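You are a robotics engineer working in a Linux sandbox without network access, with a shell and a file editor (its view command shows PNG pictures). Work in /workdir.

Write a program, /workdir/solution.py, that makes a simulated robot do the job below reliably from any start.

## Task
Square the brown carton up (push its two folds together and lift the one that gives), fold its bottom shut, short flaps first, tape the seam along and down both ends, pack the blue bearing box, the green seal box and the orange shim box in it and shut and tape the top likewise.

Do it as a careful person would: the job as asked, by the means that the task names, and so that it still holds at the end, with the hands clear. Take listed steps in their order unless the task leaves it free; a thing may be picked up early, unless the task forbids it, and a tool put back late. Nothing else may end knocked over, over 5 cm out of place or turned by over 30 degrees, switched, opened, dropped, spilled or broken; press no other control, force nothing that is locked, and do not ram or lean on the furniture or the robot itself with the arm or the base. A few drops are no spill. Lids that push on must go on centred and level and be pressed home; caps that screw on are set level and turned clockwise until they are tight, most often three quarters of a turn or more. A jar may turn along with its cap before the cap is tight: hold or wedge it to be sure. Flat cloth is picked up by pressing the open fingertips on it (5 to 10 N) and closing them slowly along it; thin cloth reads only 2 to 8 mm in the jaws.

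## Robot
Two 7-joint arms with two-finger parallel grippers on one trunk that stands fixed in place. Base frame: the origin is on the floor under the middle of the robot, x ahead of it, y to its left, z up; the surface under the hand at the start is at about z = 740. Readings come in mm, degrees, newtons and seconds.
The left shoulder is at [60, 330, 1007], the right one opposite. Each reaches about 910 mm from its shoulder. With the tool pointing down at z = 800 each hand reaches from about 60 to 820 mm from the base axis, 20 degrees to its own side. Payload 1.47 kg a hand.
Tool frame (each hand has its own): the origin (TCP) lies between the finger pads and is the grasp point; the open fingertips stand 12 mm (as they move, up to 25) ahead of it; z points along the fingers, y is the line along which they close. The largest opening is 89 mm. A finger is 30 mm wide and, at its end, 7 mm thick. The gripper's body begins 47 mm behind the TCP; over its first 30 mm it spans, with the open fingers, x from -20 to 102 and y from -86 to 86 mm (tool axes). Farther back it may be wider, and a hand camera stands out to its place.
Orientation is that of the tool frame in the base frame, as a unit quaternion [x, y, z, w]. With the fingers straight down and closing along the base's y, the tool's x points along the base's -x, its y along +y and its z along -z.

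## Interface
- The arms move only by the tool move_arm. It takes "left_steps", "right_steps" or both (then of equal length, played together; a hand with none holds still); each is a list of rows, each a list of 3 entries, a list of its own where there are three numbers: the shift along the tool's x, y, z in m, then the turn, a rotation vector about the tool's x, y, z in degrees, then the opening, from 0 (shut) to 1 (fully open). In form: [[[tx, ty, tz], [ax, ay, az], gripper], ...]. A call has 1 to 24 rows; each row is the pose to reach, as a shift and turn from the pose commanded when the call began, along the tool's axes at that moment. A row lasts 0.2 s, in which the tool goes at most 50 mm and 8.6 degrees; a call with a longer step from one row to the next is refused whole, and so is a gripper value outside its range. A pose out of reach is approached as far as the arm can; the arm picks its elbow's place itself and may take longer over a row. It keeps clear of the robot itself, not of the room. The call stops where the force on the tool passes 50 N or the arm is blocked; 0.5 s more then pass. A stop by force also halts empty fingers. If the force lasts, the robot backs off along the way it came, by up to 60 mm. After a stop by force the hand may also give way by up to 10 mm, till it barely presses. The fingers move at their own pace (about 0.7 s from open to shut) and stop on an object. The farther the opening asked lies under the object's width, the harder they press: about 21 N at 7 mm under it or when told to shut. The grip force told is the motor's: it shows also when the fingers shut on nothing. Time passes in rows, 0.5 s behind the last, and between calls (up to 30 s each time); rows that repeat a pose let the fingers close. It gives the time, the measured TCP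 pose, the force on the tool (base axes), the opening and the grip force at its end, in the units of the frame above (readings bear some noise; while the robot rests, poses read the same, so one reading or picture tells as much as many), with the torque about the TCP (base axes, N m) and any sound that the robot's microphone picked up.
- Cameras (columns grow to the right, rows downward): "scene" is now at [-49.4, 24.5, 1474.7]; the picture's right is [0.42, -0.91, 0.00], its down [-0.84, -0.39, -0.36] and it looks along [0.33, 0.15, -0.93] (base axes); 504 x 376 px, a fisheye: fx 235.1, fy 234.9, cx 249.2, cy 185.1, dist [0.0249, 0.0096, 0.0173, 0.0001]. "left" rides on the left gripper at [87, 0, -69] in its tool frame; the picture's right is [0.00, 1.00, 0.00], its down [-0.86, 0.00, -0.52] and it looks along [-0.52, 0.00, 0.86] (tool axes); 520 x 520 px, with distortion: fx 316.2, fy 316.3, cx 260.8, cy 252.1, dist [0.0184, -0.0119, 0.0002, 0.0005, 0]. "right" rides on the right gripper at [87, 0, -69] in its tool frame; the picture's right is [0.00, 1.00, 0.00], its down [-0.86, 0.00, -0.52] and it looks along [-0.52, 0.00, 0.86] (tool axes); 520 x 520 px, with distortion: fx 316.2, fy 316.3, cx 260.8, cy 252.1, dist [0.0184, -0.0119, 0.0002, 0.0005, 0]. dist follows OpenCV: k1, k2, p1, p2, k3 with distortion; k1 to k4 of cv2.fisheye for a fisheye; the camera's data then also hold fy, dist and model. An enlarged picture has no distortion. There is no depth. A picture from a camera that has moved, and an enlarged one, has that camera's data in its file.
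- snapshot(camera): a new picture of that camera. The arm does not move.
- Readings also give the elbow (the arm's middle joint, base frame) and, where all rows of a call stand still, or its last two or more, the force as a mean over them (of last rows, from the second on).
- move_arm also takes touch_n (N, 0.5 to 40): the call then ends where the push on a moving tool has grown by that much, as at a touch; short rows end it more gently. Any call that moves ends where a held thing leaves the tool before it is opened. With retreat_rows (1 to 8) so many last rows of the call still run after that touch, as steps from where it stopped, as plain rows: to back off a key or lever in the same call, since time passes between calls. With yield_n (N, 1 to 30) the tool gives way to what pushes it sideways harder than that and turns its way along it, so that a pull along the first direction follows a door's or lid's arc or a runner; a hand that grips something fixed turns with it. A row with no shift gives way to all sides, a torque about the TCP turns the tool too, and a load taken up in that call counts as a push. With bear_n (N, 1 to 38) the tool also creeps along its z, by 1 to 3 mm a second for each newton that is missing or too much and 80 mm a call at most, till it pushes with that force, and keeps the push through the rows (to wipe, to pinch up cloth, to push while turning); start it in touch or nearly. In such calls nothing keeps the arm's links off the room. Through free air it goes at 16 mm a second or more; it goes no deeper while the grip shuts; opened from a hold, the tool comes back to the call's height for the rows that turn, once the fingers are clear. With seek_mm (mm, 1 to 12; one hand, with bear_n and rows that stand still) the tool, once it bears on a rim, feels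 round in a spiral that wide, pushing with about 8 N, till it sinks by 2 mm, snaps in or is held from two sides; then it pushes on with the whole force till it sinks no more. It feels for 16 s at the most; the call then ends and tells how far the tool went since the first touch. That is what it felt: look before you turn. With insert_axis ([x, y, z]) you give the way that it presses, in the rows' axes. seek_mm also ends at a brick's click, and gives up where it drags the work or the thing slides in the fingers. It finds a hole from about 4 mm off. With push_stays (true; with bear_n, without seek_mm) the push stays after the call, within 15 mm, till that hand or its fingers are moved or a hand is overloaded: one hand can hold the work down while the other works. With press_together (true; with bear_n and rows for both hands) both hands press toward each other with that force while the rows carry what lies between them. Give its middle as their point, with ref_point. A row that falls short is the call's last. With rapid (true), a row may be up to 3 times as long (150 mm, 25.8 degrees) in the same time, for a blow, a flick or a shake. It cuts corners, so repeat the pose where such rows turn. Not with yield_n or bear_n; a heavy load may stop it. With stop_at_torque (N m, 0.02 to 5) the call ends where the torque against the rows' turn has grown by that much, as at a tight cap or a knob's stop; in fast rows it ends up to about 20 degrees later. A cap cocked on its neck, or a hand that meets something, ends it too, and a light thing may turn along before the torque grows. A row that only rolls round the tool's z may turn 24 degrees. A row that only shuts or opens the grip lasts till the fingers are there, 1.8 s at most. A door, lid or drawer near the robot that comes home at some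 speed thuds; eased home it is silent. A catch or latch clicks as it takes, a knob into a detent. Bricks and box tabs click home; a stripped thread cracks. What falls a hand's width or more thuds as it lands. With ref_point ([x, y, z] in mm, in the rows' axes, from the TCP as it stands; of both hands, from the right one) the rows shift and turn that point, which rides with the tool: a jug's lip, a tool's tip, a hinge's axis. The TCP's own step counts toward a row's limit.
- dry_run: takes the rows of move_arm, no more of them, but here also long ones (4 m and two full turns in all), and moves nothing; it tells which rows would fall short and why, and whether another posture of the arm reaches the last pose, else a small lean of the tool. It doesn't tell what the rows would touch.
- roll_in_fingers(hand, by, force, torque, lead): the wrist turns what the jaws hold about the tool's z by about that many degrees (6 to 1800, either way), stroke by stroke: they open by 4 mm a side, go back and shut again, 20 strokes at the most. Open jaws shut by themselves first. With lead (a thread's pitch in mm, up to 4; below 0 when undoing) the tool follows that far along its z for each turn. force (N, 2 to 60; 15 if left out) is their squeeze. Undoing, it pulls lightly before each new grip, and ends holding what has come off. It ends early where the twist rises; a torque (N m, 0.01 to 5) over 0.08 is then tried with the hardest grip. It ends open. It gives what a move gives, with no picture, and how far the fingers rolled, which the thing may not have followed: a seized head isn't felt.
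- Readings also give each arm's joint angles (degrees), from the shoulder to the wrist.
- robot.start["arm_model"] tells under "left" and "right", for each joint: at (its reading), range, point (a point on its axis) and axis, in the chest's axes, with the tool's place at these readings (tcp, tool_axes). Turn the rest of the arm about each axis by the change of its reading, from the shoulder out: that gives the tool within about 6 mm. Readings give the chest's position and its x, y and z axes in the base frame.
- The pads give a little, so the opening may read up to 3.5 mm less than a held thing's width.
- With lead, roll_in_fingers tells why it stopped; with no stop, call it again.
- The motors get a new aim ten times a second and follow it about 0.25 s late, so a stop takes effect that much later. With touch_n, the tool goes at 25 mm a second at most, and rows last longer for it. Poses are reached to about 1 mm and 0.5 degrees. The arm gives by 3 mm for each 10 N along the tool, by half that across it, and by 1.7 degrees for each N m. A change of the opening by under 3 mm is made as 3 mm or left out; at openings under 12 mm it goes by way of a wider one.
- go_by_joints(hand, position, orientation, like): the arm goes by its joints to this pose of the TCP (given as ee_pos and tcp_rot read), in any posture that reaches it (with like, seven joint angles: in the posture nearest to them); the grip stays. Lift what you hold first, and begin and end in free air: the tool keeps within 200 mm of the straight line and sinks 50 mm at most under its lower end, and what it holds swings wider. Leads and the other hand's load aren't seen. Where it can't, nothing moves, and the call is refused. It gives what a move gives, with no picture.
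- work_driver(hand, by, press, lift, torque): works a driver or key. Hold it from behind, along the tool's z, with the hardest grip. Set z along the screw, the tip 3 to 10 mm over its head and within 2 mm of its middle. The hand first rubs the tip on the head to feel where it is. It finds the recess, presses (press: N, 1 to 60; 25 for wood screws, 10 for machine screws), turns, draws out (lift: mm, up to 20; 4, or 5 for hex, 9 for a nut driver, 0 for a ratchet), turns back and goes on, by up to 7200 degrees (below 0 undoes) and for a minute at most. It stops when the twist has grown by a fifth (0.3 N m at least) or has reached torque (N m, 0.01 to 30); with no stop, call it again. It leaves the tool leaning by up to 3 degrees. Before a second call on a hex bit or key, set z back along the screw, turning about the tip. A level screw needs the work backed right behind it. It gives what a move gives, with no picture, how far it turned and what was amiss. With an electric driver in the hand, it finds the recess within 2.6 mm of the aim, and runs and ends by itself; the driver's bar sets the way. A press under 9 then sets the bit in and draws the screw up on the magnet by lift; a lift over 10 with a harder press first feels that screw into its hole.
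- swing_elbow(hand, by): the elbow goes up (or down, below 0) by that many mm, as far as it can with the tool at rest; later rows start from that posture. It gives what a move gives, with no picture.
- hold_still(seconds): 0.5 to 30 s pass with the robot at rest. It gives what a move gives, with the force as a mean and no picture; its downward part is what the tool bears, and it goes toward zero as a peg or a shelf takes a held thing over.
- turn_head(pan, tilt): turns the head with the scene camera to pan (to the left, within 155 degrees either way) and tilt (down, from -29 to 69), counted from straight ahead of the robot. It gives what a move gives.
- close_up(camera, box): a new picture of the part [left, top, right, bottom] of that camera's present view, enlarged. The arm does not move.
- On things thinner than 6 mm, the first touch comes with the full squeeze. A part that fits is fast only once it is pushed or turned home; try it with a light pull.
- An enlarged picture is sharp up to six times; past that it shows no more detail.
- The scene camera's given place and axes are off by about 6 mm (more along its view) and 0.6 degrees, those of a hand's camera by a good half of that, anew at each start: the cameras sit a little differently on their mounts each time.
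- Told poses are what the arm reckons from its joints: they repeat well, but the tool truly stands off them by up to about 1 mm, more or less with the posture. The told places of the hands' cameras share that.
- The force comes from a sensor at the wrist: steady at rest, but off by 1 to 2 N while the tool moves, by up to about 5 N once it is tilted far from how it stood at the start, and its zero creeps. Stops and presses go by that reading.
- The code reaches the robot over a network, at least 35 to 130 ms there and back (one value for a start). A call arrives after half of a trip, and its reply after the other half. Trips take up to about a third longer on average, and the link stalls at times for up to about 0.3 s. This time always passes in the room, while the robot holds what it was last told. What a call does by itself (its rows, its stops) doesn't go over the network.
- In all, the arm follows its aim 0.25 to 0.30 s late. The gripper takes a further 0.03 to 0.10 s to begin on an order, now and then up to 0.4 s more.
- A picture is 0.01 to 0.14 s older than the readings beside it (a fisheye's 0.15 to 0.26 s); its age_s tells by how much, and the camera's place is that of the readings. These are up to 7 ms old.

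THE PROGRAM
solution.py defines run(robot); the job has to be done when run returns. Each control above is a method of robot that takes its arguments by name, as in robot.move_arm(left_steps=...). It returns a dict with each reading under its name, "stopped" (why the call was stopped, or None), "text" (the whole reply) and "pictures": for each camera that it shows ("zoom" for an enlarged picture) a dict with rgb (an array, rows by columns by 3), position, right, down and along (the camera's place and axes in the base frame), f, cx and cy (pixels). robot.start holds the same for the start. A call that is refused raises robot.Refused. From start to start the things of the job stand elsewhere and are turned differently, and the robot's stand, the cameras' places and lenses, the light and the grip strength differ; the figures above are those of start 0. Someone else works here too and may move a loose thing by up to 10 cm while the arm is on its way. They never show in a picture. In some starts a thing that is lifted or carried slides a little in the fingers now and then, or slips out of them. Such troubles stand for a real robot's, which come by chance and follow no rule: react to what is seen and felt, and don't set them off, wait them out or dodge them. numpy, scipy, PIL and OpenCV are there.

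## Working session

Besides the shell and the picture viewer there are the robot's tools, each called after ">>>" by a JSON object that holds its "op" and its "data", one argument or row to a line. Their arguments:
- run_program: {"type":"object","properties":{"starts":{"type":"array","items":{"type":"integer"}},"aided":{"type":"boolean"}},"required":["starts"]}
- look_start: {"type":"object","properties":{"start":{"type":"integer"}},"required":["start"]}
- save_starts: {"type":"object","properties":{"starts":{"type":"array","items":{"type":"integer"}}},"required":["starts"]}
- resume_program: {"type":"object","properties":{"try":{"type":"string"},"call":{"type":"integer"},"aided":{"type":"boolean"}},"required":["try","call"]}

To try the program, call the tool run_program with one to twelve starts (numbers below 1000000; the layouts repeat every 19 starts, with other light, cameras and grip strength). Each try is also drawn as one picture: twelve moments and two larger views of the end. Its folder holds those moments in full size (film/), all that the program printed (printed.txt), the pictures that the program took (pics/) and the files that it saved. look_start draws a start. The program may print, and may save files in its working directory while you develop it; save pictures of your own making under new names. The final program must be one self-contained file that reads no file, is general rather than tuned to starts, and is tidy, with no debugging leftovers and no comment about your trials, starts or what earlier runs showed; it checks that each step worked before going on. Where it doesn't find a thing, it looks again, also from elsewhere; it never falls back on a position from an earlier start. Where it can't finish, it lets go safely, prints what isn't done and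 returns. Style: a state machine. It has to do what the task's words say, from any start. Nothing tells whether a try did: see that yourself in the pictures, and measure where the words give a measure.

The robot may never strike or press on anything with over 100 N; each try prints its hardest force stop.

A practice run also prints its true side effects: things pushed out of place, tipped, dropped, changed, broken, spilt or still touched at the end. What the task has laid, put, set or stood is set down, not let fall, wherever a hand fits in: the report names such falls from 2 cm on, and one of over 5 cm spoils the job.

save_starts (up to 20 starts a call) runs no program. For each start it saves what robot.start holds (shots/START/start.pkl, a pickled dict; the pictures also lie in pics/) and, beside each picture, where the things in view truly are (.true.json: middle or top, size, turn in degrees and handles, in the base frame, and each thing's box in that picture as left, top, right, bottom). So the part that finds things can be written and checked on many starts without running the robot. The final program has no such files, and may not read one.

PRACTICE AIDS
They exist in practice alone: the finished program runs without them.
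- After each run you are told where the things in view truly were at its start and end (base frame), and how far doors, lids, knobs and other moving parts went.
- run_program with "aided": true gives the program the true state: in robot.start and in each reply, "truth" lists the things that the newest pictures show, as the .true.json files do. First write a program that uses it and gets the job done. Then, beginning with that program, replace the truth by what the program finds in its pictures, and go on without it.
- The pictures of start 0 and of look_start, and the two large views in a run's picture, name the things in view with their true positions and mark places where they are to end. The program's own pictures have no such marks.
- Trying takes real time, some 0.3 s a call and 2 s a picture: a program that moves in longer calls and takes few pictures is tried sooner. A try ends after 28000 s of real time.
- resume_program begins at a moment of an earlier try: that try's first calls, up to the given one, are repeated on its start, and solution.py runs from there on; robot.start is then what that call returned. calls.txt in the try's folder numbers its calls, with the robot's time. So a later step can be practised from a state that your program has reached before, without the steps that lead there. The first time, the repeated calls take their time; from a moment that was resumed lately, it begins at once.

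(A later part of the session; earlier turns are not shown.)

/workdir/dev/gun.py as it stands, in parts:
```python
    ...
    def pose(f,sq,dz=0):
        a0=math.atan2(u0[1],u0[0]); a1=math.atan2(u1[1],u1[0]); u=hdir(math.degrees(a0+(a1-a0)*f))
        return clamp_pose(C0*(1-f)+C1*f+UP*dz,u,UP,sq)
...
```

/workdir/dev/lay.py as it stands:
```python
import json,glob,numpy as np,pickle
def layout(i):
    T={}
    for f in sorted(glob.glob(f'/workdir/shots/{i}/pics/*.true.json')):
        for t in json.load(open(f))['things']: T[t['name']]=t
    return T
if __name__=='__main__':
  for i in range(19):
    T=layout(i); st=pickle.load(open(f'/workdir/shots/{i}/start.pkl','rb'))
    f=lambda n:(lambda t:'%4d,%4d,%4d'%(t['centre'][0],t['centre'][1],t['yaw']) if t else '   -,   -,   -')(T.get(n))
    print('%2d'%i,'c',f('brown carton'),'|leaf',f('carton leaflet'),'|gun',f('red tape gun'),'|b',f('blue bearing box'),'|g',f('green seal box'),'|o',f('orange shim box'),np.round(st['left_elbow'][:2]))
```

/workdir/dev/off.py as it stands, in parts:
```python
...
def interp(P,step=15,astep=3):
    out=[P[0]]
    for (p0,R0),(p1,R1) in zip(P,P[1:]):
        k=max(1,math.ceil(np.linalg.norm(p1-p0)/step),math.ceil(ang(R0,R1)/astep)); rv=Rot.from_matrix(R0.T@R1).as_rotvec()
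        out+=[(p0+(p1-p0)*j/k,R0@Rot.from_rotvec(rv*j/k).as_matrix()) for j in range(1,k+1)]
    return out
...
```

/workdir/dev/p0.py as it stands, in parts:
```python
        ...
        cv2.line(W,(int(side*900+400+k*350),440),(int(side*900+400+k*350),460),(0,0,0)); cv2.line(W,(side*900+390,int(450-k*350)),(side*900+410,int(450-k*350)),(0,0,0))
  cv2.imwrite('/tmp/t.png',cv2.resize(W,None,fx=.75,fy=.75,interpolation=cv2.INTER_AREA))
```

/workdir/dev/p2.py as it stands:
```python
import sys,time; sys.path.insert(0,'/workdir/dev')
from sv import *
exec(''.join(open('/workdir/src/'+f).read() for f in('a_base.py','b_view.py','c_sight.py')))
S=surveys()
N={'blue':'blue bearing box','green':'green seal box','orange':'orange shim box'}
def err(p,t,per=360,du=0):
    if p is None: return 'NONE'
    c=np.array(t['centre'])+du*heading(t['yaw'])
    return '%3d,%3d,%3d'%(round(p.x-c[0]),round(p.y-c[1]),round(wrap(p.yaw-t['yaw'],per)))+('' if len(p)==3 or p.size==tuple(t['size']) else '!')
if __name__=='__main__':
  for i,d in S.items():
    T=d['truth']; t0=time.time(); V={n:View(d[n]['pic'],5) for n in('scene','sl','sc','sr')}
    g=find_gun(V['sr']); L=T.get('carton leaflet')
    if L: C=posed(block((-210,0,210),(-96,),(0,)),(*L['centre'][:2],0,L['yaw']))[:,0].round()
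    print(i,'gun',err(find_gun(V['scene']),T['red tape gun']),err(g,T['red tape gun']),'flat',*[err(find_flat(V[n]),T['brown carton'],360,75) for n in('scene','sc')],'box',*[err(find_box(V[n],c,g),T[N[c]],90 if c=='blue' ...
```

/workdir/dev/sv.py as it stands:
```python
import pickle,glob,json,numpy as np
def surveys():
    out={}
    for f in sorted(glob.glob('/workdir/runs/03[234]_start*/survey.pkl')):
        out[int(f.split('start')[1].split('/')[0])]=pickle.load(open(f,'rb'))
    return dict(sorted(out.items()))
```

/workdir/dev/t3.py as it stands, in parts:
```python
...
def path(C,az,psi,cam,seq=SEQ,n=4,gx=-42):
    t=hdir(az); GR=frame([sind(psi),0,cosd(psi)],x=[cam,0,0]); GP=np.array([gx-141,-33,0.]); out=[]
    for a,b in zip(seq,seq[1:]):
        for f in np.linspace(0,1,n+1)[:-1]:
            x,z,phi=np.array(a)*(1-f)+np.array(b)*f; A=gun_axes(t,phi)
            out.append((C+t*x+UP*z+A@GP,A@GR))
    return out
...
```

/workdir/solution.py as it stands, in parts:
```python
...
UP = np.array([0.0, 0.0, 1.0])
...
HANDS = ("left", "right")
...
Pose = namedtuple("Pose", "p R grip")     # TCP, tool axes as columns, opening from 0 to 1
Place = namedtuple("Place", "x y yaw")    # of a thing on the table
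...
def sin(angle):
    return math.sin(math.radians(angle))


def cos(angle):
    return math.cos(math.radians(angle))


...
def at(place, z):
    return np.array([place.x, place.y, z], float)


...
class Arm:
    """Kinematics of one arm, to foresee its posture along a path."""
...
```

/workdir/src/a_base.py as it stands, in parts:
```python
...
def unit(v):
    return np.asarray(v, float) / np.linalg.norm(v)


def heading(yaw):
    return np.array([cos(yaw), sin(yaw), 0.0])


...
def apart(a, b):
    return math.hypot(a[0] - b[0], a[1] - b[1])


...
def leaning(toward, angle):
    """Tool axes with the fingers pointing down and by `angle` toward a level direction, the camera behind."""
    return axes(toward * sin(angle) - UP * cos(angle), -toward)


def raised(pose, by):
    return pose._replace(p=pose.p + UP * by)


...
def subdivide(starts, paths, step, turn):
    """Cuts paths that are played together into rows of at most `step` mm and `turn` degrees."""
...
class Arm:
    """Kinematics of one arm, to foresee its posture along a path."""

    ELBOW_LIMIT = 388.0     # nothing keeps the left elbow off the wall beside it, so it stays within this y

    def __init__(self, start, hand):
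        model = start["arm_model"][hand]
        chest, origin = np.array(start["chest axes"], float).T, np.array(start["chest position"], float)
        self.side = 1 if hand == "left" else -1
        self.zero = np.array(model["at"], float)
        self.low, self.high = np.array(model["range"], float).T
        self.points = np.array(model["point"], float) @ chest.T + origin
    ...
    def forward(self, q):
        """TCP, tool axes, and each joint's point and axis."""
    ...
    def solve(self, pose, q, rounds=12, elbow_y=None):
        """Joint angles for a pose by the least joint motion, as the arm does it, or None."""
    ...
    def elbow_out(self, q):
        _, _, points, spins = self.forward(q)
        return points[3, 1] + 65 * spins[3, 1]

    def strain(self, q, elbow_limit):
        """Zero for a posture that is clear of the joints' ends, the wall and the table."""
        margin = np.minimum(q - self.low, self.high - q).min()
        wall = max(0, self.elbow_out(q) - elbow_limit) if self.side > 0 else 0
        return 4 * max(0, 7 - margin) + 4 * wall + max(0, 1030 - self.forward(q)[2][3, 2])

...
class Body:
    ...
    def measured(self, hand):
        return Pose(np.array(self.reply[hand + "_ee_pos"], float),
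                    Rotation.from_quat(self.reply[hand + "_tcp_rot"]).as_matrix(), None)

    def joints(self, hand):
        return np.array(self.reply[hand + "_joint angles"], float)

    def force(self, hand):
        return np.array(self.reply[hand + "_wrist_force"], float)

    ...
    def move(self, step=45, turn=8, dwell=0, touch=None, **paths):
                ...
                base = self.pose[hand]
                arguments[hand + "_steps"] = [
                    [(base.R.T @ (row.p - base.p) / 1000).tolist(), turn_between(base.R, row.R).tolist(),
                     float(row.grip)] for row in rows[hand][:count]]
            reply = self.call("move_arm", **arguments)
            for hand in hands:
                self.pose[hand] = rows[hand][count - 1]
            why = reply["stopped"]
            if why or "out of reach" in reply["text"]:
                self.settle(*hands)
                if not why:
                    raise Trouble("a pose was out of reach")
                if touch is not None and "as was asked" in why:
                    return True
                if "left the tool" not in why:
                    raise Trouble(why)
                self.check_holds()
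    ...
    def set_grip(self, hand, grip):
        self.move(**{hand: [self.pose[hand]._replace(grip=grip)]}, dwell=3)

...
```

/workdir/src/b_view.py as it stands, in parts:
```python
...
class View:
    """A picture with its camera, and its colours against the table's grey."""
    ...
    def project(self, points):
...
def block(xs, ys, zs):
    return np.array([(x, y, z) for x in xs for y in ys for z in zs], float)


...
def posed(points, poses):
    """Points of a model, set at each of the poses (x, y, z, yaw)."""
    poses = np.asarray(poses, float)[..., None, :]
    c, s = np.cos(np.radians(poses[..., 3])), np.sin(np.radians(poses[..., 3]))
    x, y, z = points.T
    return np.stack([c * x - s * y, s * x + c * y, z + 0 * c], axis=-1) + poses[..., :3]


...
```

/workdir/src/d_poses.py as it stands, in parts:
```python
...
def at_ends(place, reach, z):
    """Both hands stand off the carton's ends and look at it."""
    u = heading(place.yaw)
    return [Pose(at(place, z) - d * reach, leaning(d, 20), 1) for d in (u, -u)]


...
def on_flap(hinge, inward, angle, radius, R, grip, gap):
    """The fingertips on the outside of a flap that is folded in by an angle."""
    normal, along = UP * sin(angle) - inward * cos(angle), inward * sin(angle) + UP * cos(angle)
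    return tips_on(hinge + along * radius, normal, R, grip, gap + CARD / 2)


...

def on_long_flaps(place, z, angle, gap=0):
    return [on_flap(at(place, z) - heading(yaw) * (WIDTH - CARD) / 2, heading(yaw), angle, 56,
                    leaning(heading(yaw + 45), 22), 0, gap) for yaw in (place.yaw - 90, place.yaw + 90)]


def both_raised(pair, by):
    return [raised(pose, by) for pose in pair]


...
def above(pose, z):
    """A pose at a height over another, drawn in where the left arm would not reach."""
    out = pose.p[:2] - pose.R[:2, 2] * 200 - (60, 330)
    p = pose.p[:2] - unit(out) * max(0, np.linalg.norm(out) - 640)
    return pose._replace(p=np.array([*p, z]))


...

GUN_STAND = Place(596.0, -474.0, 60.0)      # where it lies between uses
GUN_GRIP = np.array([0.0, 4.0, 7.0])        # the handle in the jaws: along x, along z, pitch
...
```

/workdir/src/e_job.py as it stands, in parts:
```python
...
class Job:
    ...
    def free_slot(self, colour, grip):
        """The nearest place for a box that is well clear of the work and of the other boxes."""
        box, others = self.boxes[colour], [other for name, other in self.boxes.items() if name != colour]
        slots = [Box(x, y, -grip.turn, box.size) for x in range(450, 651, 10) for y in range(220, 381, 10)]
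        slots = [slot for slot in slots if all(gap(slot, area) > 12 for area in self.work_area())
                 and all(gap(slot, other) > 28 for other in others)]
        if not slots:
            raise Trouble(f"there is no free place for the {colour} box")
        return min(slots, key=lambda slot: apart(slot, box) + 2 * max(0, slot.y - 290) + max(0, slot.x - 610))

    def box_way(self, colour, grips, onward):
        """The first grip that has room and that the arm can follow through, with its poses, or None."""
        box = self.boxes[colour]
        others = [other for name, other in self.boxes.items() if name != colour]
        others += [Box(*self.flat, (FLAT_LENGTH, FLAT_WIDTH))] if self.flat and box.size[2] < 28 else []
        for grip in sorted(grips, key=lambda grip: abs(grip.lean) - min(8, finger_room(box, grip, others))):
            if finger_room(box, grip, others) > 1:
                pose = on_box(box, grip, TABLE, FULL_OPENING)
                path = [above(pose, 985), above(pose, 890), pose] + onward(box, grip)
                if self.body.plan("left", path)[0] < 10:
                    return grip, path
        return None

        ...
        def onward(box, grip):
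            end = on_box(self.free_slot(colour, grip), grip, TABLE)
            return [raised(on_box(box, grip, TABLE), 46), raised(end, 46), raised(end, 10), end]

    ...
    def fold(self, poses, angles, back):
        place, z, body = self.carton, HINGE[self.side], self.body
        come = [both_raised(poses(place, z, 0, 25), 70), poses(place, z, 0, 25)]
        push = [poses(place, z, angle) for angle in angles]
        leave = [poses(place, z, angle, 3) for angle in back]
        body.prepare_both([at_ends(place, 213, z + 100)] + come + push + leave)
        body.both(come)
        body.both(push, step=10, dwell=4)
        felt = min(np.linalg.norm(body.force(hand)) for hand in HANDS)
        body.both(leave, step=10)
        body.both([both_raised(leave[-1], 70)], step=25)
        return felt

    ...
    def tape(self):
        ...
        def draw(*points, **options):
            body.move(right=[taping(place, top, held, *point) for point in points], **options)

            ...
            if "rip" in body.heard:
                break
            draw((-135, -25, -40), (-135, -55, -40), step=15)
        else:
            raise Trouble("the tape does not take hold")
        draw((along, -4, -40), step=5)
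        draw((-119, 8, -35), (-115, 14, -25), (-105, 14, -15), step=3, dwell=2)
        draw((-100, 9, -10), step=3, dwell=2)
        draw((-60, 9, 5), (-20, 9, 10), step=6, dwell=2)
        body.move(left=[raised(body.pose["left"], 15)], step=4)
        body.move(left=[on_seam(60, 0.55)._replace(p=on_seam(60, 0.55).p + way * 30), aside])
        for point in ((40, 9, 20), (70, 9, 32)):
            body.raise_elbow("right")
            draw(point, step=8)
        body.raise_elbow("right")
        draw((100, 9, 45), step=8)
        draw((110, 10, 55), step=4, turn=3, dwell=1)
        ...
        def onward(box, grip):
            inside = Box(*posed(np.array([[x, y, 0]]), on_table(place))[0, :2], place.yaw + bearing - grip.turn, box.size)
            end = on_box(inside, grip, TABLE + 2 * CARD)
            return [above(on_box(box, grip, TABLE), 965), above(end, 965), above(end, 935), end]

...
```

```bash
cd /workdir; cat > dev/fake.py <<'E'
import sys,pickle,time,glob; sys.path.insert(0,'/workdir/dev')
from sv import surveys
from lay import layout
exec(compile(''.join(open(f).read() for f in sorted(glob.glob('/workdir/src/[a-e]_*.py'))),'/tmp/all.py','exec'))
open('/tmp/all.py','w').write(''.join(open(f).read() for f in sorted(glob.glob('/workdir/src/[a-e]_*.py'))))
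N={'blue':'blue bearing box','green':'green seal box','orange':'orange shim box'}
def balls(arm,q,g):
    p,R,pts,ax=arm.forward(q); B=[]
    for a,b,r,n in((pts[1],pts[2],55,6),(pts[2],pts[3],52,2),(pts[3],pts[4],48,8),(pts[4],pts[6],48,3),(pts[6],p-R[:,2]*90,42,3)):
        B+=[(*(a+(b-a)*f),r) for f in np.linspace(0,1,n)]
    w=45+40*g
    for l,r in(((0,w-10,-49),12),((0,10-w,-49),12),((0,28,-66),24),((0,-28,-66),24),((86,0,-78),20),((55,0,-85),18),((-36,0,-100),20),((0,g*44+4,0),12),((0,-g*44-4,0),12)):
        B.append((*(p+R@np.array(l,float)),r))
    return np.array(B)
def gunballs(p,R):
    L=[((x,0,4),14) for x in np.linspace(-19,100,6)]+[((-78+33*cos(k),27+33*sin(k),10),26) for k in range(0,360,45)]+[((-183,-33,25),24),((-150,-20,22),24)]
    return np.array([(*(p+R@(np.array(l,float)*[1,SG,1])),r) for l,r in L])
SG=-1
def swiv(arm,q):
    P=arm.forward(q)[2]; d=unit(P[4]-P[1]); e=P[3]-P[1]; e=unit(e-d*(e@d)); u=unit(UP-d*d[2])
    return math.degrees(math.atan2(np.cross(u,e)@d,u@e))
class Fake:
    class Refused(Exception): pass
    def __init__(s,i,T):
        s.start=pickle.load(open(f'/workdir/shots/{i}/start.pkl','rb')); s.arms={h:Arm(s.start,h) for h in HANDS}
        s.q={h:np.array(s.start[h+'_joint angles'],float) for h in HANDS}; s.g=dict.fromkeys(HANDS,1.)
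        s.cmd={h:s.arms[h].forward(s.q[h])[:2] for h in HANDS}; s.leaf=T.get('carton leaflet'); s.log={}; s.state=''; s.clock=0; s.calls=0; s.gun=False; s.trace=False
    def reply(s,text=''):
        r=dict(stopped=None,text=text,heard='rip snap'); s.calls+=1
        for h in HANDS:
            p,R=s.cmd[h]; r.update({h+'_ee_pos':p,h+'_tcp_rot':Rotation.from_matrix(R).as_quat(),h+'_joint angles':s.q[h],h+'_width':s.g[h]*88.9,h+'_wrist_force':[0,5 if h=='left' else -5,10]})
        if s.trace: print(s.state,s.cmd['left'][0].round(),s.q['left'].round(),s.cmd['right'][0].round(),s.q['right'].round(),s.now)
        return r
    def note(s):
        B={h:balls(s.arms[h],s.q[h],s.g[h]) for h in HANDS}; m={}
        if s.gun: B['right']=np.vstack([B['right'],gunballs(*s.cmd['right'])])
        for h in HANDS:
            a=s.arms[h]; mg=np.minimum(s.q[h]-a.low,a.high-s.q[h]); m['lim'+h[0]]=mg.min()
        m['wall']=425-s.arms['left'].elbow_out(s.q['left'])
        A=np.vstack([B['left'][3:],B['right'][3:]]); m['mast']=(np.hypot(A[:,0]+97,A[:,1])-A[:,3]).min()-48
        m['arms']=(np.linalg.norm(B['left'][:,None,:3]-B['right'][None,:,:3],axis=2)-B['left'][:,None,3]-B['right'][None,:,3]).min()
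        if s.leaf:
            P=posed(block(np.arange(-210,211,15),[-96],np.arange(0,266,19))@np.array([[1,0,0],[0,1,0],[0,.5,1]]),(*s.leaf['centre'][:2],740,s.leaf['yaw']))
            m['leaf']=(np.linalg.norm(A[:,None,:3]-P[None],axis=2)-A[:,None,3]).min()
        L=s.log.setdefault(s.state,{}); s.now={k:round(v) for k,v in m.items() if v<60}
        for k,v in m.items(): L[k]=min(L.get(k,999),v)
    def move_arm(s,touch_n=None,**k):
        base=dict(s.cmd); text=''
        for i in range(len(next(iter(k.values())))):
            for name,rows in k.items():
                h=name[:-6]; d,r,g=rows[i]; p=base[h][0]+base[h][1]@np.array(d)*1000; R=base[h][1]@Rotation.from_rotvec(r,degrees=True).as_matrix()
                for ps in subdivide([Pose(*s.cmd[h],0)],[[Pose(p,R,0)]],16,3)[0]:
                    q=s.arms[h].solve(ps,s.q[h],25)
                    if q is None: print('  IK fail',s.state,h,p.round(),s.q[h].round()); return s.reply('out of reach')
                    s.q[h]=q
                s.cmd[h]=(p,R); s.g[h]=g
            s.note(); s.clock+=.2
        s.clock+=.6
        return s.reply(text)
    def go_by_joints(s,hand,position,orientation,like):
        q0=s.q[hand]
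        for f in np.linspace(0,1,12): s.q[hand]=q0+(np.array(like)-q0)*f; s.note()
        s.cmd[hand]=(np.array(position),Rotation.from_quat(orientation).as_matrix()); s.clock+=3.5
        s.log[s.state]['J']=s.log[s.state].get('J',0)+1
        return s.reply()
    def swing_elbow(s,hand,by):
        a=s.arms[hand]; q=s.q[hand]; pose=Pose(*s.cmd[hand],0)
        for i in range(60):
            w=swiv(a,q)
            if abs(w)<8: break
            pc,Rc,pts,axs=a.forward(q); n=np.linalg.svd(np.vstack([np.cross(axs,pc-pts).T/200,axs.T]))[2][-1]
            if abs(swiv(a,q+n*.1))>abs(w): n=-n
            q2=a.solve(pose,q+n*2)
            if q2 is None: break
            q=q2
        s.q[hand]=q; s.note(); s.clock+=1
        return s.reply()
    def turn_head(s,**k): return s.reply()
class FakeEyes:
    scene_error=np.zeros(3)
    def __init__(s,b): pass
    def aim_head(s,*a): pass
    def scene(s,*a): pass
    def hand(s,*a): pass
def test(i,T,trace=None,full=False):
    global Eyes,find_gun,find_flat,find_box,free_depth,handle_in_jaws,taped
    Eyes=FakeEyes; r=Fake(i,T); job=Job(r); P=lambda t,du=0:Place(*(np.array(t['centre'])+du*heading(t['yaw']))[:2],t['yaw'])
    find_gun=lambda v:job.gun or P(T['red tape gun']); find_flat=lambda v:P(T['brown carton'],75); handle_in_jaws=lambda *a:None; taped=lambda *a:1
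    find_box=lambda v,c,g=None:job.boxes.get(c) or Box(*P(T[N[c]]),BOX_SIZES[c]); L=T.get('carton leaflet')
    free_depth=lambda v:posed(block((-210,210),(-96,),(0,)),(*L['centre'][:2],0,L['yaw']))[:,0].min()+10 if L else 850
    job.outline_from_ends=lambda s,p:p
    def close_on(h,g,w,n): job.body.set_grip(h,w/88.9); job.body.holds[h]=1e-3; r.gun=h=='right' and r.state.startswith('tape')
    job.close_on=close_on; rel=job.release
    def release(h,g): r.gun=False; rel(h,g)
    job.release=release
    state='survey'; t0=time.time(); seq=[]
    while state!='done' and len(seq)<60:
        r.state=state+('2' if job.side=='top' else ''); seq.append(state); r.trace=r.state==trace
        try: state=getattr(job,state)()
        except Trouble as e: print('  TROUBLE',i,r.state,e); break
    lim=dict(liml=5,limr=5,wall=20,mast=15,arms=15,leaf=20)
    print(i,state,'clock',round(r.clock),'calls',r.calls,'cpu',round(time.time()-t0),'moves',seq.count('clear')-1+seq.count('pack')-4,'J',sum(L.get('J',0) for L in r.log.values()),{s:d for s,d in((s,{k:round(v) for k,v in L.items() if k in lim and (full or v<lim[k])}) for s,L in r.log.items()) if d},flush=True)
if __name__=='__main__':
    S={i:d['truth'] for i,d in surveys().items()}
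    for i in(4,12):
        S[i]=layout(i)
    ids=[int(a) for a in sys.argv[1].split(',')] if len(sys.argv)>1 else sorted(S)
    if len(ids)==1: test(ids[0],S[ids[0]],sys.argv[2] if len(sys.argv)>2 else None)
    else:
        from multiprocessing import Pool
        Pool(2).starmap(test,[(i,S[i]) for i in ids],1)
E
export OMP_NUM_THREADS=1; timeout 500 python3 dev/fake.py 14
```

```text
  TROUBLE 14 fold_long the left arm has no posture for the way
14 fold_long clock 141 calls 62 cpu 4 moves -3 J 11 {'survey': {'wall': -5}}
```

```bash
cd /workdir; cat > /tmp/g.py <<'E'
import sys; sys.argv=['x']
exec(open('/workdir/dev/fake.py').read().split("if __name__")[0])
st=pickle.load(open('/workdir/shots/14/start.pkl','rb')); arm=Arm(st,'left'); print(arm.low,arm.high)
place=Place(495,-30,-90); z=912
path=[at_ends(place,213,1012),both_raised(on_long_flaps(place,z,0,25),70),on_long_flaps(place,z,0,25),on_long_flaps(place,z,45),on_long_flaps(place,z,94)]
path=[p[0] for p in path]
for q0 in([0,10,0,100,0,70,-90],[0,10,0,100,0,70,90]):
  q=arm.solve(path[0],np.array(q0,float),40)
  for p in path:
    if q is None: break
    for ps in subdivide([Pose(*arm.forward(q)[:2],0)],[[p]],30,7)[0]:
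        q=arm.solve(ps,q)
        if q is None: print('fail',ps.p); break
    else: print(p.p.round(),q.round(),round(arm.elbow_out(q)),arm.forward(q)[2][3].round())
E
python3 /tmp/g.py; head -3 runs/019_start14/printed.txt
```

```text
[-175. -116. -175.   -3. -175.  -95. -175.] [175. 118. 175. 181. 175. 178. 175.]
[ 495.  183. 1012.] [  3.  -7.   6. 119.  23.  66.  90.] 387 [  77.  323. 1304.]
fail [ 616.81923162  -23.56714516 1060.51693077]
      left hand out of reach, approached as far as the arm can: row 7 (row 7: the arm is stretched; short by 8.0 mm and 2.0 degrees)
3 118.0 pre [-1.0, -0.4, -0.7] [0.4, 0.0, 0.0]  S  fT=1 lB=91 lw=89 rB=92 ([401, -42, 864], -88.0, 90)
  left [ 20.  56.  25.  19.   2. 109.  85.] [306.0, 214.8, 1130.1]
```

```bash
cd /workdir; python3 - <<'E'
s=open('src/d_poses.py').read()
s=s.replace('''def on_long_flaps(place, z, angle, gap=0):
    return [on_flap(at(place, z) - heading(yaw) * (WIDTH - CARD) / 2, heading(yaw), angle, 56,
                    leaning(heading(yaw + 45), 22), 0, gap) for yaw in (place.yaw - 90, place.yaw + 90)]
''','''def on_long_flaps(place, z, angle, gap=0):
    lean = np.interp(angle, [0, 60], [8, 22])
    return [on_flap(at(place, z) - heading(yaw) * (WIDTH - CARD) / 2, heading(yaw), angle, 56,
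                    leaning(heading(yaw + 45), lean), 0, gap) for yaw in (place.yaw - 90, place.yaw + 90)]
''')
open('src/d_poses.py','w').write(s)
s=open('src/e_job.py').read()
s=s.replace('''        come = [both_raised(poses(place, z, 0, 25), 70), poses(place, z, 0, 25)]
''','''        near, u = poses(place, z, 0, 20), heading(place.yaw)
        come = [[pose._replace(p=pose.p - d * 130) for pose, d in zip(near, (u, -u))], near]
''')
open('src/e_job.py','w').write(s)
E
export OMP_NUM_THREADS=1; timeout 500 python3 dev/fake.py 14
```

```text
14 done clock 675 calls 301 cpu 20 moves 1 J 37 {'survey': {'wall': -5}, 'turn_to_gun': {'wall': -70}, 'tape': {'wall': -41, 'arms': 7}, 'tape2': {'arms': 7}}
```

```bash
cd /workdir; export OMP_NUM_THREADS=1; timeout 500 python3 dev/fake.py 14 turn_to_gun | cut -c1-200 | sed 's/\. / /g; s/  */ /g'; timeout 500 python3 dev/fake.py 14 tape | sed 's/\. / /g; s/  */ /g' | cut -c5-200
```

```text
turn_to_gun [ 495 183 1012.] [-33 -9 40 119 28 68 86.] [ 430 -34 1061.] [ -3 -16 36 119 14 60 163.] {'limr': 12}
turn_to_gun [ 495 183 1012.] [-33 -9 40 119 28 68 86.] [ 495 -243 1012.] [ -6 -8 7 120 23 69 83.] {}
turn_to_gun [ 495 183 1012.] [-68 -22 69 117 41 76 76.] [ 495 -243 1012.] [ -6 -8 7 120 23 69 83.] {}
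turn_to_gun [495 130 871.] [-101 -18 111 129 62 57 61.] [ 495 -190 871.] [ -2 5 8 132 43 49 65.] {'liml': 52, 'limr': 49}
turn_to_gun [495 112 871.] [-99 -18 112 128 63 56 62.] [ 495 -172 871.] [ -1 5 10 132 44 47 66.] {'liml': 53, 'limr': 49}
turn_to_gun [495 101 871.] [-99 -19 113 127 64 56 63.] [ 495 -161 871.] [ -0 6 10 132 45 46 67.] {'liml': 54, 'limr': 49}
turn_to_gun [429 118 874.] [-104 16 131 156 33 9 114.] [ 561 -108 874.] [ 2 28 12 99 27 66 59.] {'liml': 25, 'wall': -19}
turn_to_gun [429 118 871.] [-102 16 130 156 35 9 113.] [ 561 -108 871.] [ 2 28 12 99 27 66 59.] {'liml': 25, 'wall': -17}
turn_to_gun [422 131 871.] [-107 18 133 158 32 9 114.] [ 568 -121 871.] [ 1 29 11 98 27 67 59.] {'liml': 23, 'wall': -29}
turn_to_gun [400 170 931.] [-136 34 153 162 14 26 126.] [ 590 -160 931.] [-2 28 10 88 25 78 59.] {'liml': 19, 'wall': -68}
turn_to_gun [400 170 950.] [-138 36 155 160 13 29 128.] [ 590 -160 950.] [-2 27 10 87 25 81 60.] {'liml': 20, 'wall': -70}
turn_to_gun [ 388 189 1012.] [-145 37 164 147 3 54 139.] [ 601 -179 1012.] [ 2 23 8 80 16 84 67.] {'liml': 11, 'wall': -55}
14 done clock 675 calls 301 cpu 18 moves 1 J 37 {'survey': {'wall': -5}, 'turn_to_gun': {'wall': -70}, 'tape': {'wall': -41, 'arms': 7}, 'tape2': {'arms': 7}}
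 [ 464 60 1027.] [-136 14 167 129 13 43 142.] [ 601 -179 1012.] [ 2 23 8 80 16 84 67.] {'liml': 8, 'wall': 16}
 [464 60 987.] [-135 12 166 134 16 37 140.] [ 601 -179 1012.] [ 2 23 8 80 16 84 67.] {'liml': 9, 'wall': 23}
 [463 61 934.] [-134 7 165 138 22 28 134.] [ 601 -179 1012.] [ 2 23 8 80 16 84 67.] {'liml': 10, 'wall': 40}
 [463 61 934.] [-134 7 165 138 22 28 134.] [ 590 -519 988.] [-13 17 -11 93 11 70 93.] {'liml': 10, 'wall': 40}
 [463 61 934.] [-134 7 165 138 22 28 134.] [ 590 -519 818.] [-14 28 -9 106 15 47 88.] {'liml': 10, 'wall': 40}
 [463 61 934.] [-134 7 165 138 22 28 134.] [ 590 -519 773.] [-14 33 -8 107 17 41 86.] {'liml': 10, 'wall': 40}
 [463 61 934.] [-134 7 165 138 22 28 134.] [ 590 -519 773.] [-14 33 -8 107 17 41 86.] {'liml': 10, 'wall': 40}
 [463 61 934.] [-134 7 165 138 22 28 134.] [ 590 -519 773.] [-14 33 -8 107 17 41 86.] {'liml': 10, 'wall': 40}
 [463 61 934.] [-134 7 165 138 22 28 134.] [ 590 -519 773.] [-14 33 -8 107 17 41 86.] {'liml': 10, 'wall': 40}
 [463 61 934.] [-134 7 165 138 22 28 134.] [ 594 -502 864.] [-38 37 26 142 12 -66 74.] {'liml': 10, 'limr': 29, 'wall': 40}
 [463 61 934.] [-134 7 165 138 22 28 134.] [ 653 -276 1105.] [-37 19 23 121 -65 -55 68.] {'liml': 10, 'limr': 40, 'wall': 40}
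 [463 61 934.] [-134 7 165 138 22 28 134.] [ 653 -276 1105.] [-37 19 23 121 -65 -55 68.] {'liml': 10, 'limr': 40, 'wall': 40}
 [463 61 934.] [-134 7 165 138 22 28 134.] [ 631 -238 978.] [-31 33 23 132 -49 -64 44.] {'liml': 10, 'limr': 31, 'wall': 40}
 [463 61 934.] [-134 7 165 138 22 28 134.] [ 621 -221 978.] [-29 32 24 135 -45 -65 42.] {'liml': 10, 'limr': 30, 'wall': 40}
 [463 61 934.] [-134 7 165 138 22 28 134.] [ 621 -221 1008.] [-30 27 25 135 -46 -63 47.] {'liml': 10, 'limr': 32, 'wall': 40}
 [463 61 934.] [-134 7 165 138 22 28 134.] [ 621 -221 1029.] [-31 23 25 135 -48 -61 50.] {'liml': 10, 'limr': 34, 'wall': 40}
 [463 61 934.] [-134 7 165 138 22 28 134.] [ 606 -195 1075.] [-29 12 26 139 -44 -57 44.] {'liml': 10, 'limr': 38, 'wall': 40}
 [463 61 934.] [-134 7 165 138 22 28 134.] [ 584 -157 1097.] [-24 3 28 144 -35 -54 32.] {'liml': 10, 'limr': 37, 'wall': 40}
 [463 61 934.] [-134 7 165 138 22 28 134.] [ 574 -139 1098.] [-22 1 30 146 -29 -53 25.] {'liml': 10, 'limr': 35, 'wall': 40}
 [463 61 934.] [-134 7 165 138 22 28 134.] [ 533 -69 1108.] [-15 -6 41 150 -5 -49 3.] {'liml': 10, 'limr': 31, 'wall': 40, 'arms': 58}
 [463 61 934.] [-134 7 165 138 22 28 134.] [ 502 -15 1109.] [-11 -6 53 149 16 -49 -15.] {'liml': 10, 'limr': 32, 'wall': 40, 'arms': 7}
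 [463 61 949.] [-134 9 165 137 19 30 136.] [ 502 -15 1109.] [-11 -6 53 149 16 -49 -15.] {'liml': 10, 'limr': 32, 'wall': 34, 'arms': 10}
 [ 508 246 1031.] [-145 -18 138 89 28 104 32.] [ 502 -15 1109.] [-11 -6 53 149 16 -49 -15.] {'liml': 30, 'limr': 32}
 [ 508 246 1031.] [-145 -18 138 89 28 104 32.] [ 502 -15 1109.] [-11 -6 53 149 16 -49 -15.] {'liml': 30, 'limr': 32}
 [ 508 246 1031.] [-145 -18 138 89 28 104 32.] [ 456 65 1107.] [ 3 11 64 137 46 -61 -55.] {'liml': 30, 'limr': 34}
 [ 508 246 1031.] [-145 -18 138 89 28 104 32.] [ 456 65 1107.] [ 9 9 57 137 46 -59 -52.] {'liml': 30, 'limr': 36}
 [ 508 246 1031.] [-145 -18 138 89 28 104 32.] [ 422 124 1096.] [ 25 23 54 125 53 -72 -76.] {'liml': 30, 'limr': 23}
 [ 508 246 1031.] [-145 -18 138 89 28 104 32.] [ 422 124 1096.] [ 47 16 28 127 55 -65 -69.] {'liml': 30, 'limr': 30}
 [ 508 246 1031.] [-145 -18 138 89 28 104 32.] [ 388 182 1076.] [ 56 28 27 113 60 -73 -87.] {'liml': 30, 'limr': 22}
 [ 508 246 1031.] [-145 -18 138 89 28 104 32.] [ 371 212 1056.] [ 62 36 25 105 60 -77 -98.] {'liml': 30, 'limr': 18}
 [524 93 956.] [-136 -27 144 89 37 92 42.] [ 371 212 1056.] [ 62 36 25 105 60 -77 -98.] {'liml': 31, 'limr': 18, 'arms': 36}
 [524 93 935.] [-136 -28 144 91 38 89 40.] [ 371 212 1056.] [ 62 36 25 105 60 -77 -98.] {'liml': 31, 'limr': 18, 'arms': 45}
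 [524 93 935.] [-136 -28 144 91 38 89 40.] [ 365 223 1027.] [ 64 41 24 102 59 -79 -99.] {'liml': 31, 'limr': 16, 'arms': 34}
 [524 93 935.] [-136 -28 144 91 38 89 40.] [365 223 979.] [ 65 47 23 102 56 -81 -94.] {'liml': 31, 'limr': 14, 'arms': 35}
 [524 93 935.] [-136 -28 144 91 38 89 40.] [372 210 997.] [ 62 43 25 107 56 -80 -87.] {'liml': 31, 'limr': 15, 'arms': 36}
 [524 93 935.] [-136 -28 144 91 38 89 40.] [ 380 197 1009.] [ 59 39 27 111 55 -79 -81.] {'liml': 31, 'limr': 16, 'arms': 34}
 [524 93 935.] [-136 -28 144 91 38 89 40.] [ 388 182 1019.] [ 55 36 28 115 54 -77 -74.] {'liml': 31, 'limr': 18, 'arms': 34}
 [524 93 935.] [-136 -28 144 91 38 89 40.] [ 368 217 1019.] [ 60 40 28 106 57 -78 -79.] {'liml': 31, 'limr': 17, 'arms': 44}
 [ 508 246 1031.] [-144 -18 137 89 28 104 32.] [ 368 217 1019.] [ 60 40 28 106 57 -78 -79.] {'liml': 31, 'limr': 17}
 [ 508 246 1031.] [-144 -18 137 89 28 104 32.] [ 392 176 1149.] [ 53 20 31 109 66 -66 -91.] {'liml': 31, 'limr': 29, 'arms': 22}
 [ 508 246 1031.] [-144 -18 137 89 28 104 32.] [ 392 176 1149.] [ 59 19 24 110 68 -64 -90.] {'liml': 31, 'limr': 31, 'arms': 22}
 [ 508 246 1031.] [-144 -18 137 89 28 104 32.] [ 492 2 1170.] [ 42 -10 8 142 34 -40 -33.] {'liml': 31, 'limr': 39}
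 [ 508 246 1031.] [-144 -18 137 89 28 104 32.] [ 492 2 1170.] [ 42 -10 8 142 34 -40 -33.] {'liml': 31, 'limr': 39}
 [ 508 246 1031.] [-144 -18 137 89 28 104 32.] [ 588 -164 1153.] [ 47 -5 -45 139 -44 -45 41.] {'liml': 31, 'limr': 42}
 [ 508 246 1031.] [-144 -18 137 89 28 104 32.] [ 588 -164 1153.] [ 47 -5 -45 139 -44 -45 41.] {'liml': 31, 'limr': 42}
 [ 508 246 1031.] [-144 -18 137 89 28 104 32.] [ 653 -276 1105.] [ 25 26 -49 117 -57 -74 83.] {'liml': 31, 'limr': 21}
 [ 508 246 1031.] [-144 -18 137 89 28 104 32.] [ 653 -276 1105.] [ 4 19 -24 119 -61 -66 77.] {'liml': 31, 'limr': 29}
 [ 508 246 1031.] [-144 -18 137 89 28 104 32.] [ 594 -502 864.] [ -3 34 -13 143 5 -63 98.] {'liml': 31, 'limr': 32}
 [ 508 246 1031.] [-144 -18 137 89 28 104 32.] [ 590 -519 773.] [-43 35 23 107 -9 40 103.] {'liml': 31}
 [ 508 246 1031.] [-144 -18 137 89 28 104 32.] [ 590 -519 773.] [-43 35 23 107 -9 40 103.] {'liml': 31}
 [ 508 246 1031.] [-144 -18 137 89 28 104 32.] [ 590 -519 988.] [-46 18 28 93 -2 69 101.] {'liml': 31}
one clock 675 calls 301 cpu 15 moves 1 J 37 {'survey': {'wall': -5}, 'turn_to_gun': {'wall': -70}, 'tape': {'wall': -41, 'arms': 7}, 'tape2': {'arms': 7}}
```

```bash
cd /workdir; cat > /tmp/g.py <<'E'
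exec(open('/workdir/dev/p2.py').read().split("if __name__")[0])
import pickle
ims=[]
for i,d in S.items():
    v=View(d['lhigh']['pic']); xs=np.arange(900,250,-2.); ys=np.arange(580,400,-1.)
    im=cv2.remap(v.rgb,v.project(block(xs,ys,[740])).reshape(len(xs),len(ys),2).astype(np.float32),None,cv2.INTER_LINEAR)
    im=(255*(im/255.)**.7).astype(np.uint8)
    for y in(450,480,510): im[::6,580-y]=(255,255,0) if y==480 else (0,255,255)
    st=pickle.load(open(f'shots/{i}/start.pkl','rb')); a=Arm(st,'left'); q=np.array(st['left_joint angles'])
    cv2.putText(im,'%d %d'%(i,a.elbow_out(q)),(5,20),0,.6,(255,0,0),2); ims.append(im)
ims.append(im*0)
cv2.imwrite('/tmp/t.png',np.vstack([np.hstack(ims[:9]),np.hstack(ims[9:])])[...,::-1])
P=a.forward(np.array([0,0,0,90,0,0,0.])); print(P[0].round(),P[2].round(),P[3].round(2))
E
python3 /tmp/g.py
```

```text
[ 702.  330. 1453.] [[  60.  330. 1007.]
 [  60.  330. 1007.]
 [  60.  330. 1300.]
 [ 113.  330. 1300.]
 [ 455.  330. 1377.]
 [ 455.  330. 1377.]
 [ 552.  330. 1453.]] [[ 0.  0. -1.]
 [-0.  1.  0.]
 [-0.  0. -1.]
 [-0.  1.  0.]
 [-1. -0.  0.]
 [-0.  1.  0.]
 [-1. -0.  0.]]
```

View /tmp/t.png

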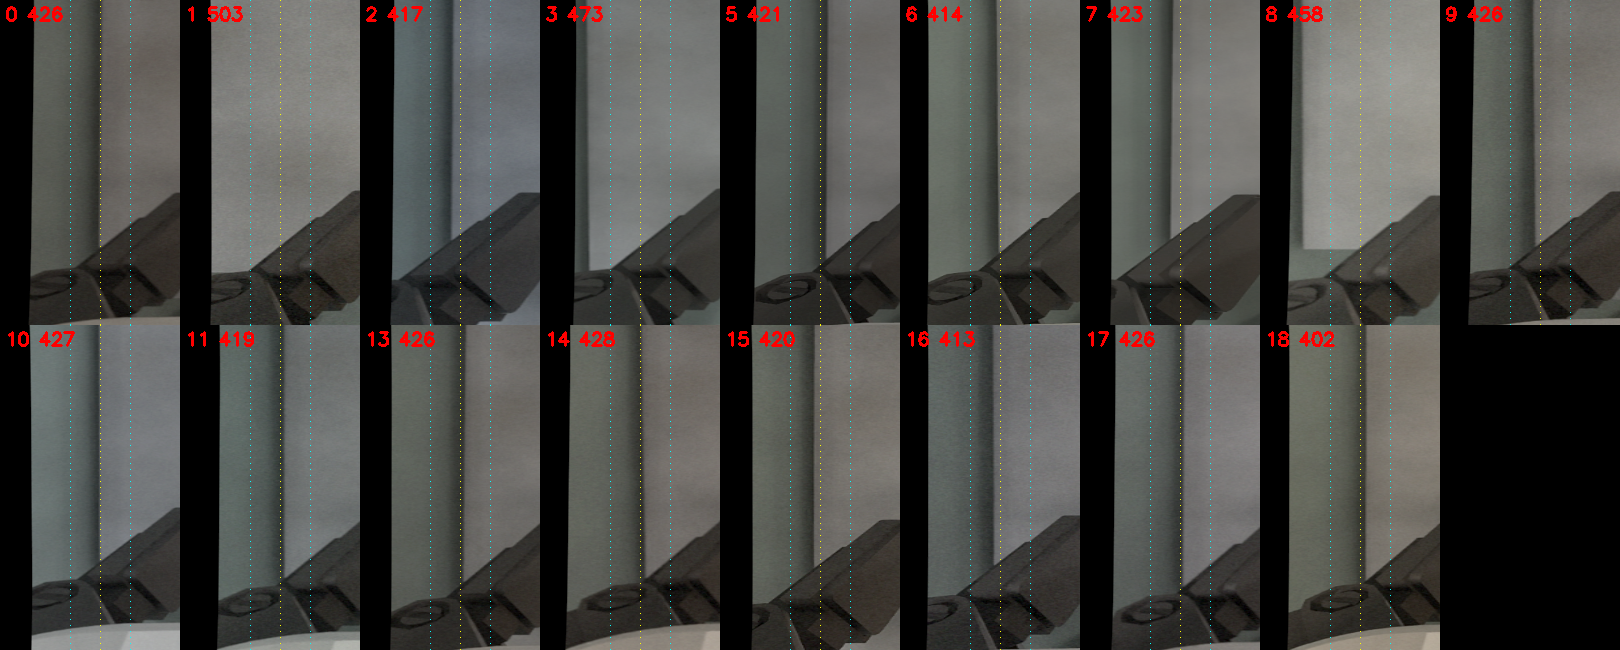

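```bash
cd /workdir; sed -i 's/ELBOW_LIMIT = 388.0/ELBOW_LIMIT = 403.0/' src/a_base.py; export OMP_NUM_THREADS=1; timeout 550 python3 dev/fake.py 0,1,2,3,5,6,7,8,9,10,11,13,14,15,16,17,18
```

```text
1 done clock 601 calls 275 cpu 12 moves 0 J 20 {'survey': {'wall': -78}, 'tape': {'arms': 7}, 'tape2': {'arms': 7}}
0 done clock 641 calls 294 cpu 13 moves 2 J 20 {'survey': {'wall': -2}, 'tape': {'arms': 7}, 'tape2': {'arms': 7}}
2 done clock 646 calls 296 cpu 12 moves 2 J 21 {'survey': {'wall': 8}, 'tape': {'arms': 7}, 'tape2': {'arms': 7}}
3 done clock 601 calls 274 cpu 12 moves 0 J 20 {'survey': {'wall': -48}, 'tape': {'arms': 7}, 'tape2': {'arms': 7}}
5 done clock 642 calls 294 cpu 10 moves 2 J 21 {'survey': {'wall': 3}, 'tape': {'arms': 7}, 'tape2': {'arms': 7}}
6 done clock 622 calls 284 cpu 11 moves 1 J 20 {'survey': {'wall': 11}, 'tape': {'arms': 7}, 'tape2': {'arms': 7}}
8 done clock 623 calls 285 cpu 8 moves 1 J 19 {'survey': {'wall': -34}, 'tape': {'arms': 7}, 'tape2': {'arms': 7}}
7 done clock 622 calls 287 cpu 9 moves 1 J 19 {'survey': {'wall': 1}, 'tape': {'arms': 7}, 'tape2': {'arms': 7}}
9 done clock 620 calls 283 cpu 6 moves 0 J 21 {'survey': {'wall': -1}, 'tape': {'arms': 7}, 'tape2': {'arms': 7}}
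10 done clock 636 calls 293 cpu 7 moves 1 J 19 {'survey': {'wall': -3}, 'clear': {'wall': 9}, 'align': {'wall': 9}, 'tape': {'arms': 7}, 'tape2': {'arms': 7}}
11 done clock 619 calls 283 cpu 6 moves 1 J 20 {'survey': {'wall': 5}, 'tape': {'arms': 7}, 'tape2': {'arms': 7}}
13 done clock 653 calls 303 cpu 7 moves 3 J 19 {'survey': {'wall': -2}, 'tape': {'arms': 7}, 'tape2': {'arms': 7}}
14 done clock 623 calls 287 cpu 7 moves 1 J 21 {'survey': {'wall': -5}, 'tape': {'wall': 14, 'arms': 7}, 'tape2': {'arms': 7}}
15 done clock 648 calls 292 cpu 7 moves 1 J 27 {'survey': {'wall': 4}, 'stand': {'wall': 17}, 'tape': {'wall': 5, 'arms': 7, 'leaf': -14}, 'tape2': {'wall': 17, 'arms': 7, 'leaf': -14}}
  IK fail pack2 left [753. 120. 818.] [ 18.  65.  -3.  39.   3.  76. -74.]
  TROUBLE 16 pack2 a pose was out of reach
16 pack clock 354 calls 164 cpu 4 moves -2 J 13 {'survey': {'wall': 12}, 'tape': {'arms': 7}}
17 done clock 645 calls 296 cpu 7 moves 2 J 21 {'survey': {'wall': -2}, 'clear': {'wall': -33}, 'align': {'wall': -33}, 'tape': {'arms': 7}, 'tape2': {'arms': 7}}
18 done clock 615 calls 284 cpu 5 moves 1 J 19 {'tape': {'arms': 7}, 'tape2': {'arms': 7}}
```

```bash
cd /workdir; export OMP_NUM_THREADS=1; f(){ python3 dev/fake.py $1 $2 | sed 's/\. / /g; s/  */ /g; s/^[a-z_0-9]* //'; }; f 17 clear | cut -d']' -f1,2,5 ; f 15 tape | grep -E "leaf|wall': [0-9]}|wall': 1?[0-9],"
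```

```text
[510 135 985.] [ 23 3 1 110 -0 67 -147.] {'liml': 28}
[510 135 890.] [ 23 9 1 119 -0 52 -146.] {'liml': 29}
[510 135 818.] [ 23 16 1 123 -0 41 -146.] {'liml': 29}
[510 135 773.] [ 23 22 1 124 -0 34 -146.] {'liml': 29}
[510 135 773.] [ 23 22 1 124 -0 34 -146.] {'liml': 29}
[565 178 819.] [ 30 23 -14 114 8 44 -73.] {}
[620 220 783.] [ 35 36 -27 103 22 46 -3.] {}
[620 220 767.] [ 34 38 -26 103 23 44 -4.] {'leaf': 54}
[620 220 767.] [ 34 38 -26 103 23 44 -4.] {'leaf': 54}
[620 220 985.] [ 38 22 -33 89 12 73 3.] {}
[409 40 985.] [ 62 -4 -22 118 -2 66 57.] {}
[409 40 890.] [ 62 3 -22 127 1 50 55.] {'liml': 54}
[409 40 828.] [ 61 10 -22 131 6 40 52.] {'liml': 50}
[409 40 783.] [ 60 16 -20 132 10 33 48.] {'liml': 49}
[409 40 783.] [ 60 16 -20 132 10 33 48.] {'liml': 49}
[450 330 793.] [ 42 5 -41 145 7 31 -5.] {'liml': 36, 'wall': 49}
[450 330 777.] [ 41 9 -39 145 12 28 -9.] {'liml': 36}
[450 330 777.] [ 41 9 -39 145 12 28 -9.] {'liml': 36}
[450 330 985.] [ 41 -20 -37 130 -13 67 11.] {'liml': 51, 'wall': -33}
done clock 645 calls 296 cpu 7 moves 2 J 21 {'survey': {'wall': -2}, 'clear': {'wall': -33}, 'align': {'wall': -33}, 'tape': {'arms': 7}, 'tape2': {'arms': 7}}
[442 61 934.] [ 30 -10 3 142 25 28 133.] [ 590 -519 773.] [-13 33 -9 107 18 41 85.] {'liml': 39, 'wall': 42, 'leaf': -2}
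[442 61 934.] [ 30 -10 3 142 25 28 133.] [ 590 -519 773.] [-13 33 -9 107 18 41 85.] {'liml': 39, 'wall': 42, 'leaf': -2}
[442 61 934.] [ 30 -10 3 142 25 28 133.] [ 594 -502 864.] [-40 37 28 142 12 -66 73.] {'liml': 39, 'limr': 29, 'wall': 42, 'leaf': -9}
[ 487 246 1031.] [ 24 11 -27 95 23 100 36.] [ 594 -502 864.] [ 0 34 -16 143 5 -63 100.] {'limr': 32, 'wall': 50, 'leaf': -9}
[ 487 246 1031.] [ 24 11 -27 95 23 100 36.] [ 590 -519 773.] [-45 35 26 107 -12 40 105.] {'wall': 50, 'leaf': -2}
done clock 648 calls 292 cpu 7 moves 1 J 27 {'survey': {'wall': 4}, 'stand': {'wall': 17}, 'tape': {'wall': 5, 'arms': 7, 'leaf': -14}, 'tape2': {'wall': 17, 'arms': 7, 'leaf': -14}}
```

```bash
cd /workdir; python3 - <<'E'
s=open('dev/fake.py').read().replace('SG=-1','SG=1'); open('dev/fake.py','w').write(s)
s=open('src/d_poses.py').read().replace('Place(596.0, -474.0, 60.0)','Place(590.0, -482.0, 60.0)'); open('src/d_poses.py','w').write(s)
s=open('src/a_base.py').read()
s=s.replace('''        return 4 * max(0, 7 - margin) + 4 * wall + max(0, 1030 - self.forward(q)[2][3, 2])''','''        return 4 * (max(0, 7 - margin) + max(0, 46 - q[3]) + wall) + max(0, 1030 - self.forward(q)[2][3, 2])''')
s=s.replace("clear of the joints' ends, the wall and the table","short of a stretch and clear of the joints' ends, the wall and the table")
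open('src/a_base.py','w').write(s)
s=open('src/e_job.py').read()
s=s.replace('''path = [above(pose, 985), above(pose, 890), pose] + onward(box, grip)
''','''path = [above(pose, 985), above(pose, 890), raised(pose, 45), pose] + onward(box, grip)
                path.append(above(path[-1], 985))
''')
s=s.replace("range(450, 651, 10) for y","range(460, 651, 10) for y")
s=s.replace("apart(slot, box) + 2 * max(0, slot.y - 290) + max(0, slot.x - 610)","0.5 * apart(slot, box) + apart(slot, (560, 240))")
s=s.replace("draw((-60, 9, 5), (-20, 9, 10), step=6, dwell=2)","draw((-60, 9, 5), (-28, 9, 9), step=6, dwell=2)")
open('src/e_job.py','w').write(s)
E
export OMP_NUM_THREADS=1; timeout 550 python3 dev/fake.py 0,5,10,13,15,16,17,18 | sed "s/'survey': {[^}]*},//"
```

```text
0 done clock 644 calls 295 cpu 7 moves 2 J 21 {'survey': {'wall': -2}}
5 done clock 642 calls 294 cpu 7 moves 2 J 21 {'survey': {'wall': 3}}
10 done clock 641 calls 294 cpu 7 moves 1 J 19 {'survey': {'wall': -3}}
13 done clock 653 calls 303 cpu 7 moves 3 J 19 {'survey': {'wall': -2}}
15 done clock 647 calls 292 cpu 7 moves 1 J 27 { 'stand': {'wall': 17}, 'tape': {'wall': 5, 'leaf': 2}, 'tape2': {'wall': 17, 'leaf': 2}}
16 done clock 631 calls 288 cpu 8 moves 1 J 23 { 'pack2': {'wall': 17}}
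17 done clock 647 calls 296 cpu 6 moves 2 J 20 {'survey': {'wall': -2}}
18 done clock 646 calls 297 cpu 5 moves 2 J 22 {'pack2': {'wall': 20}}
```

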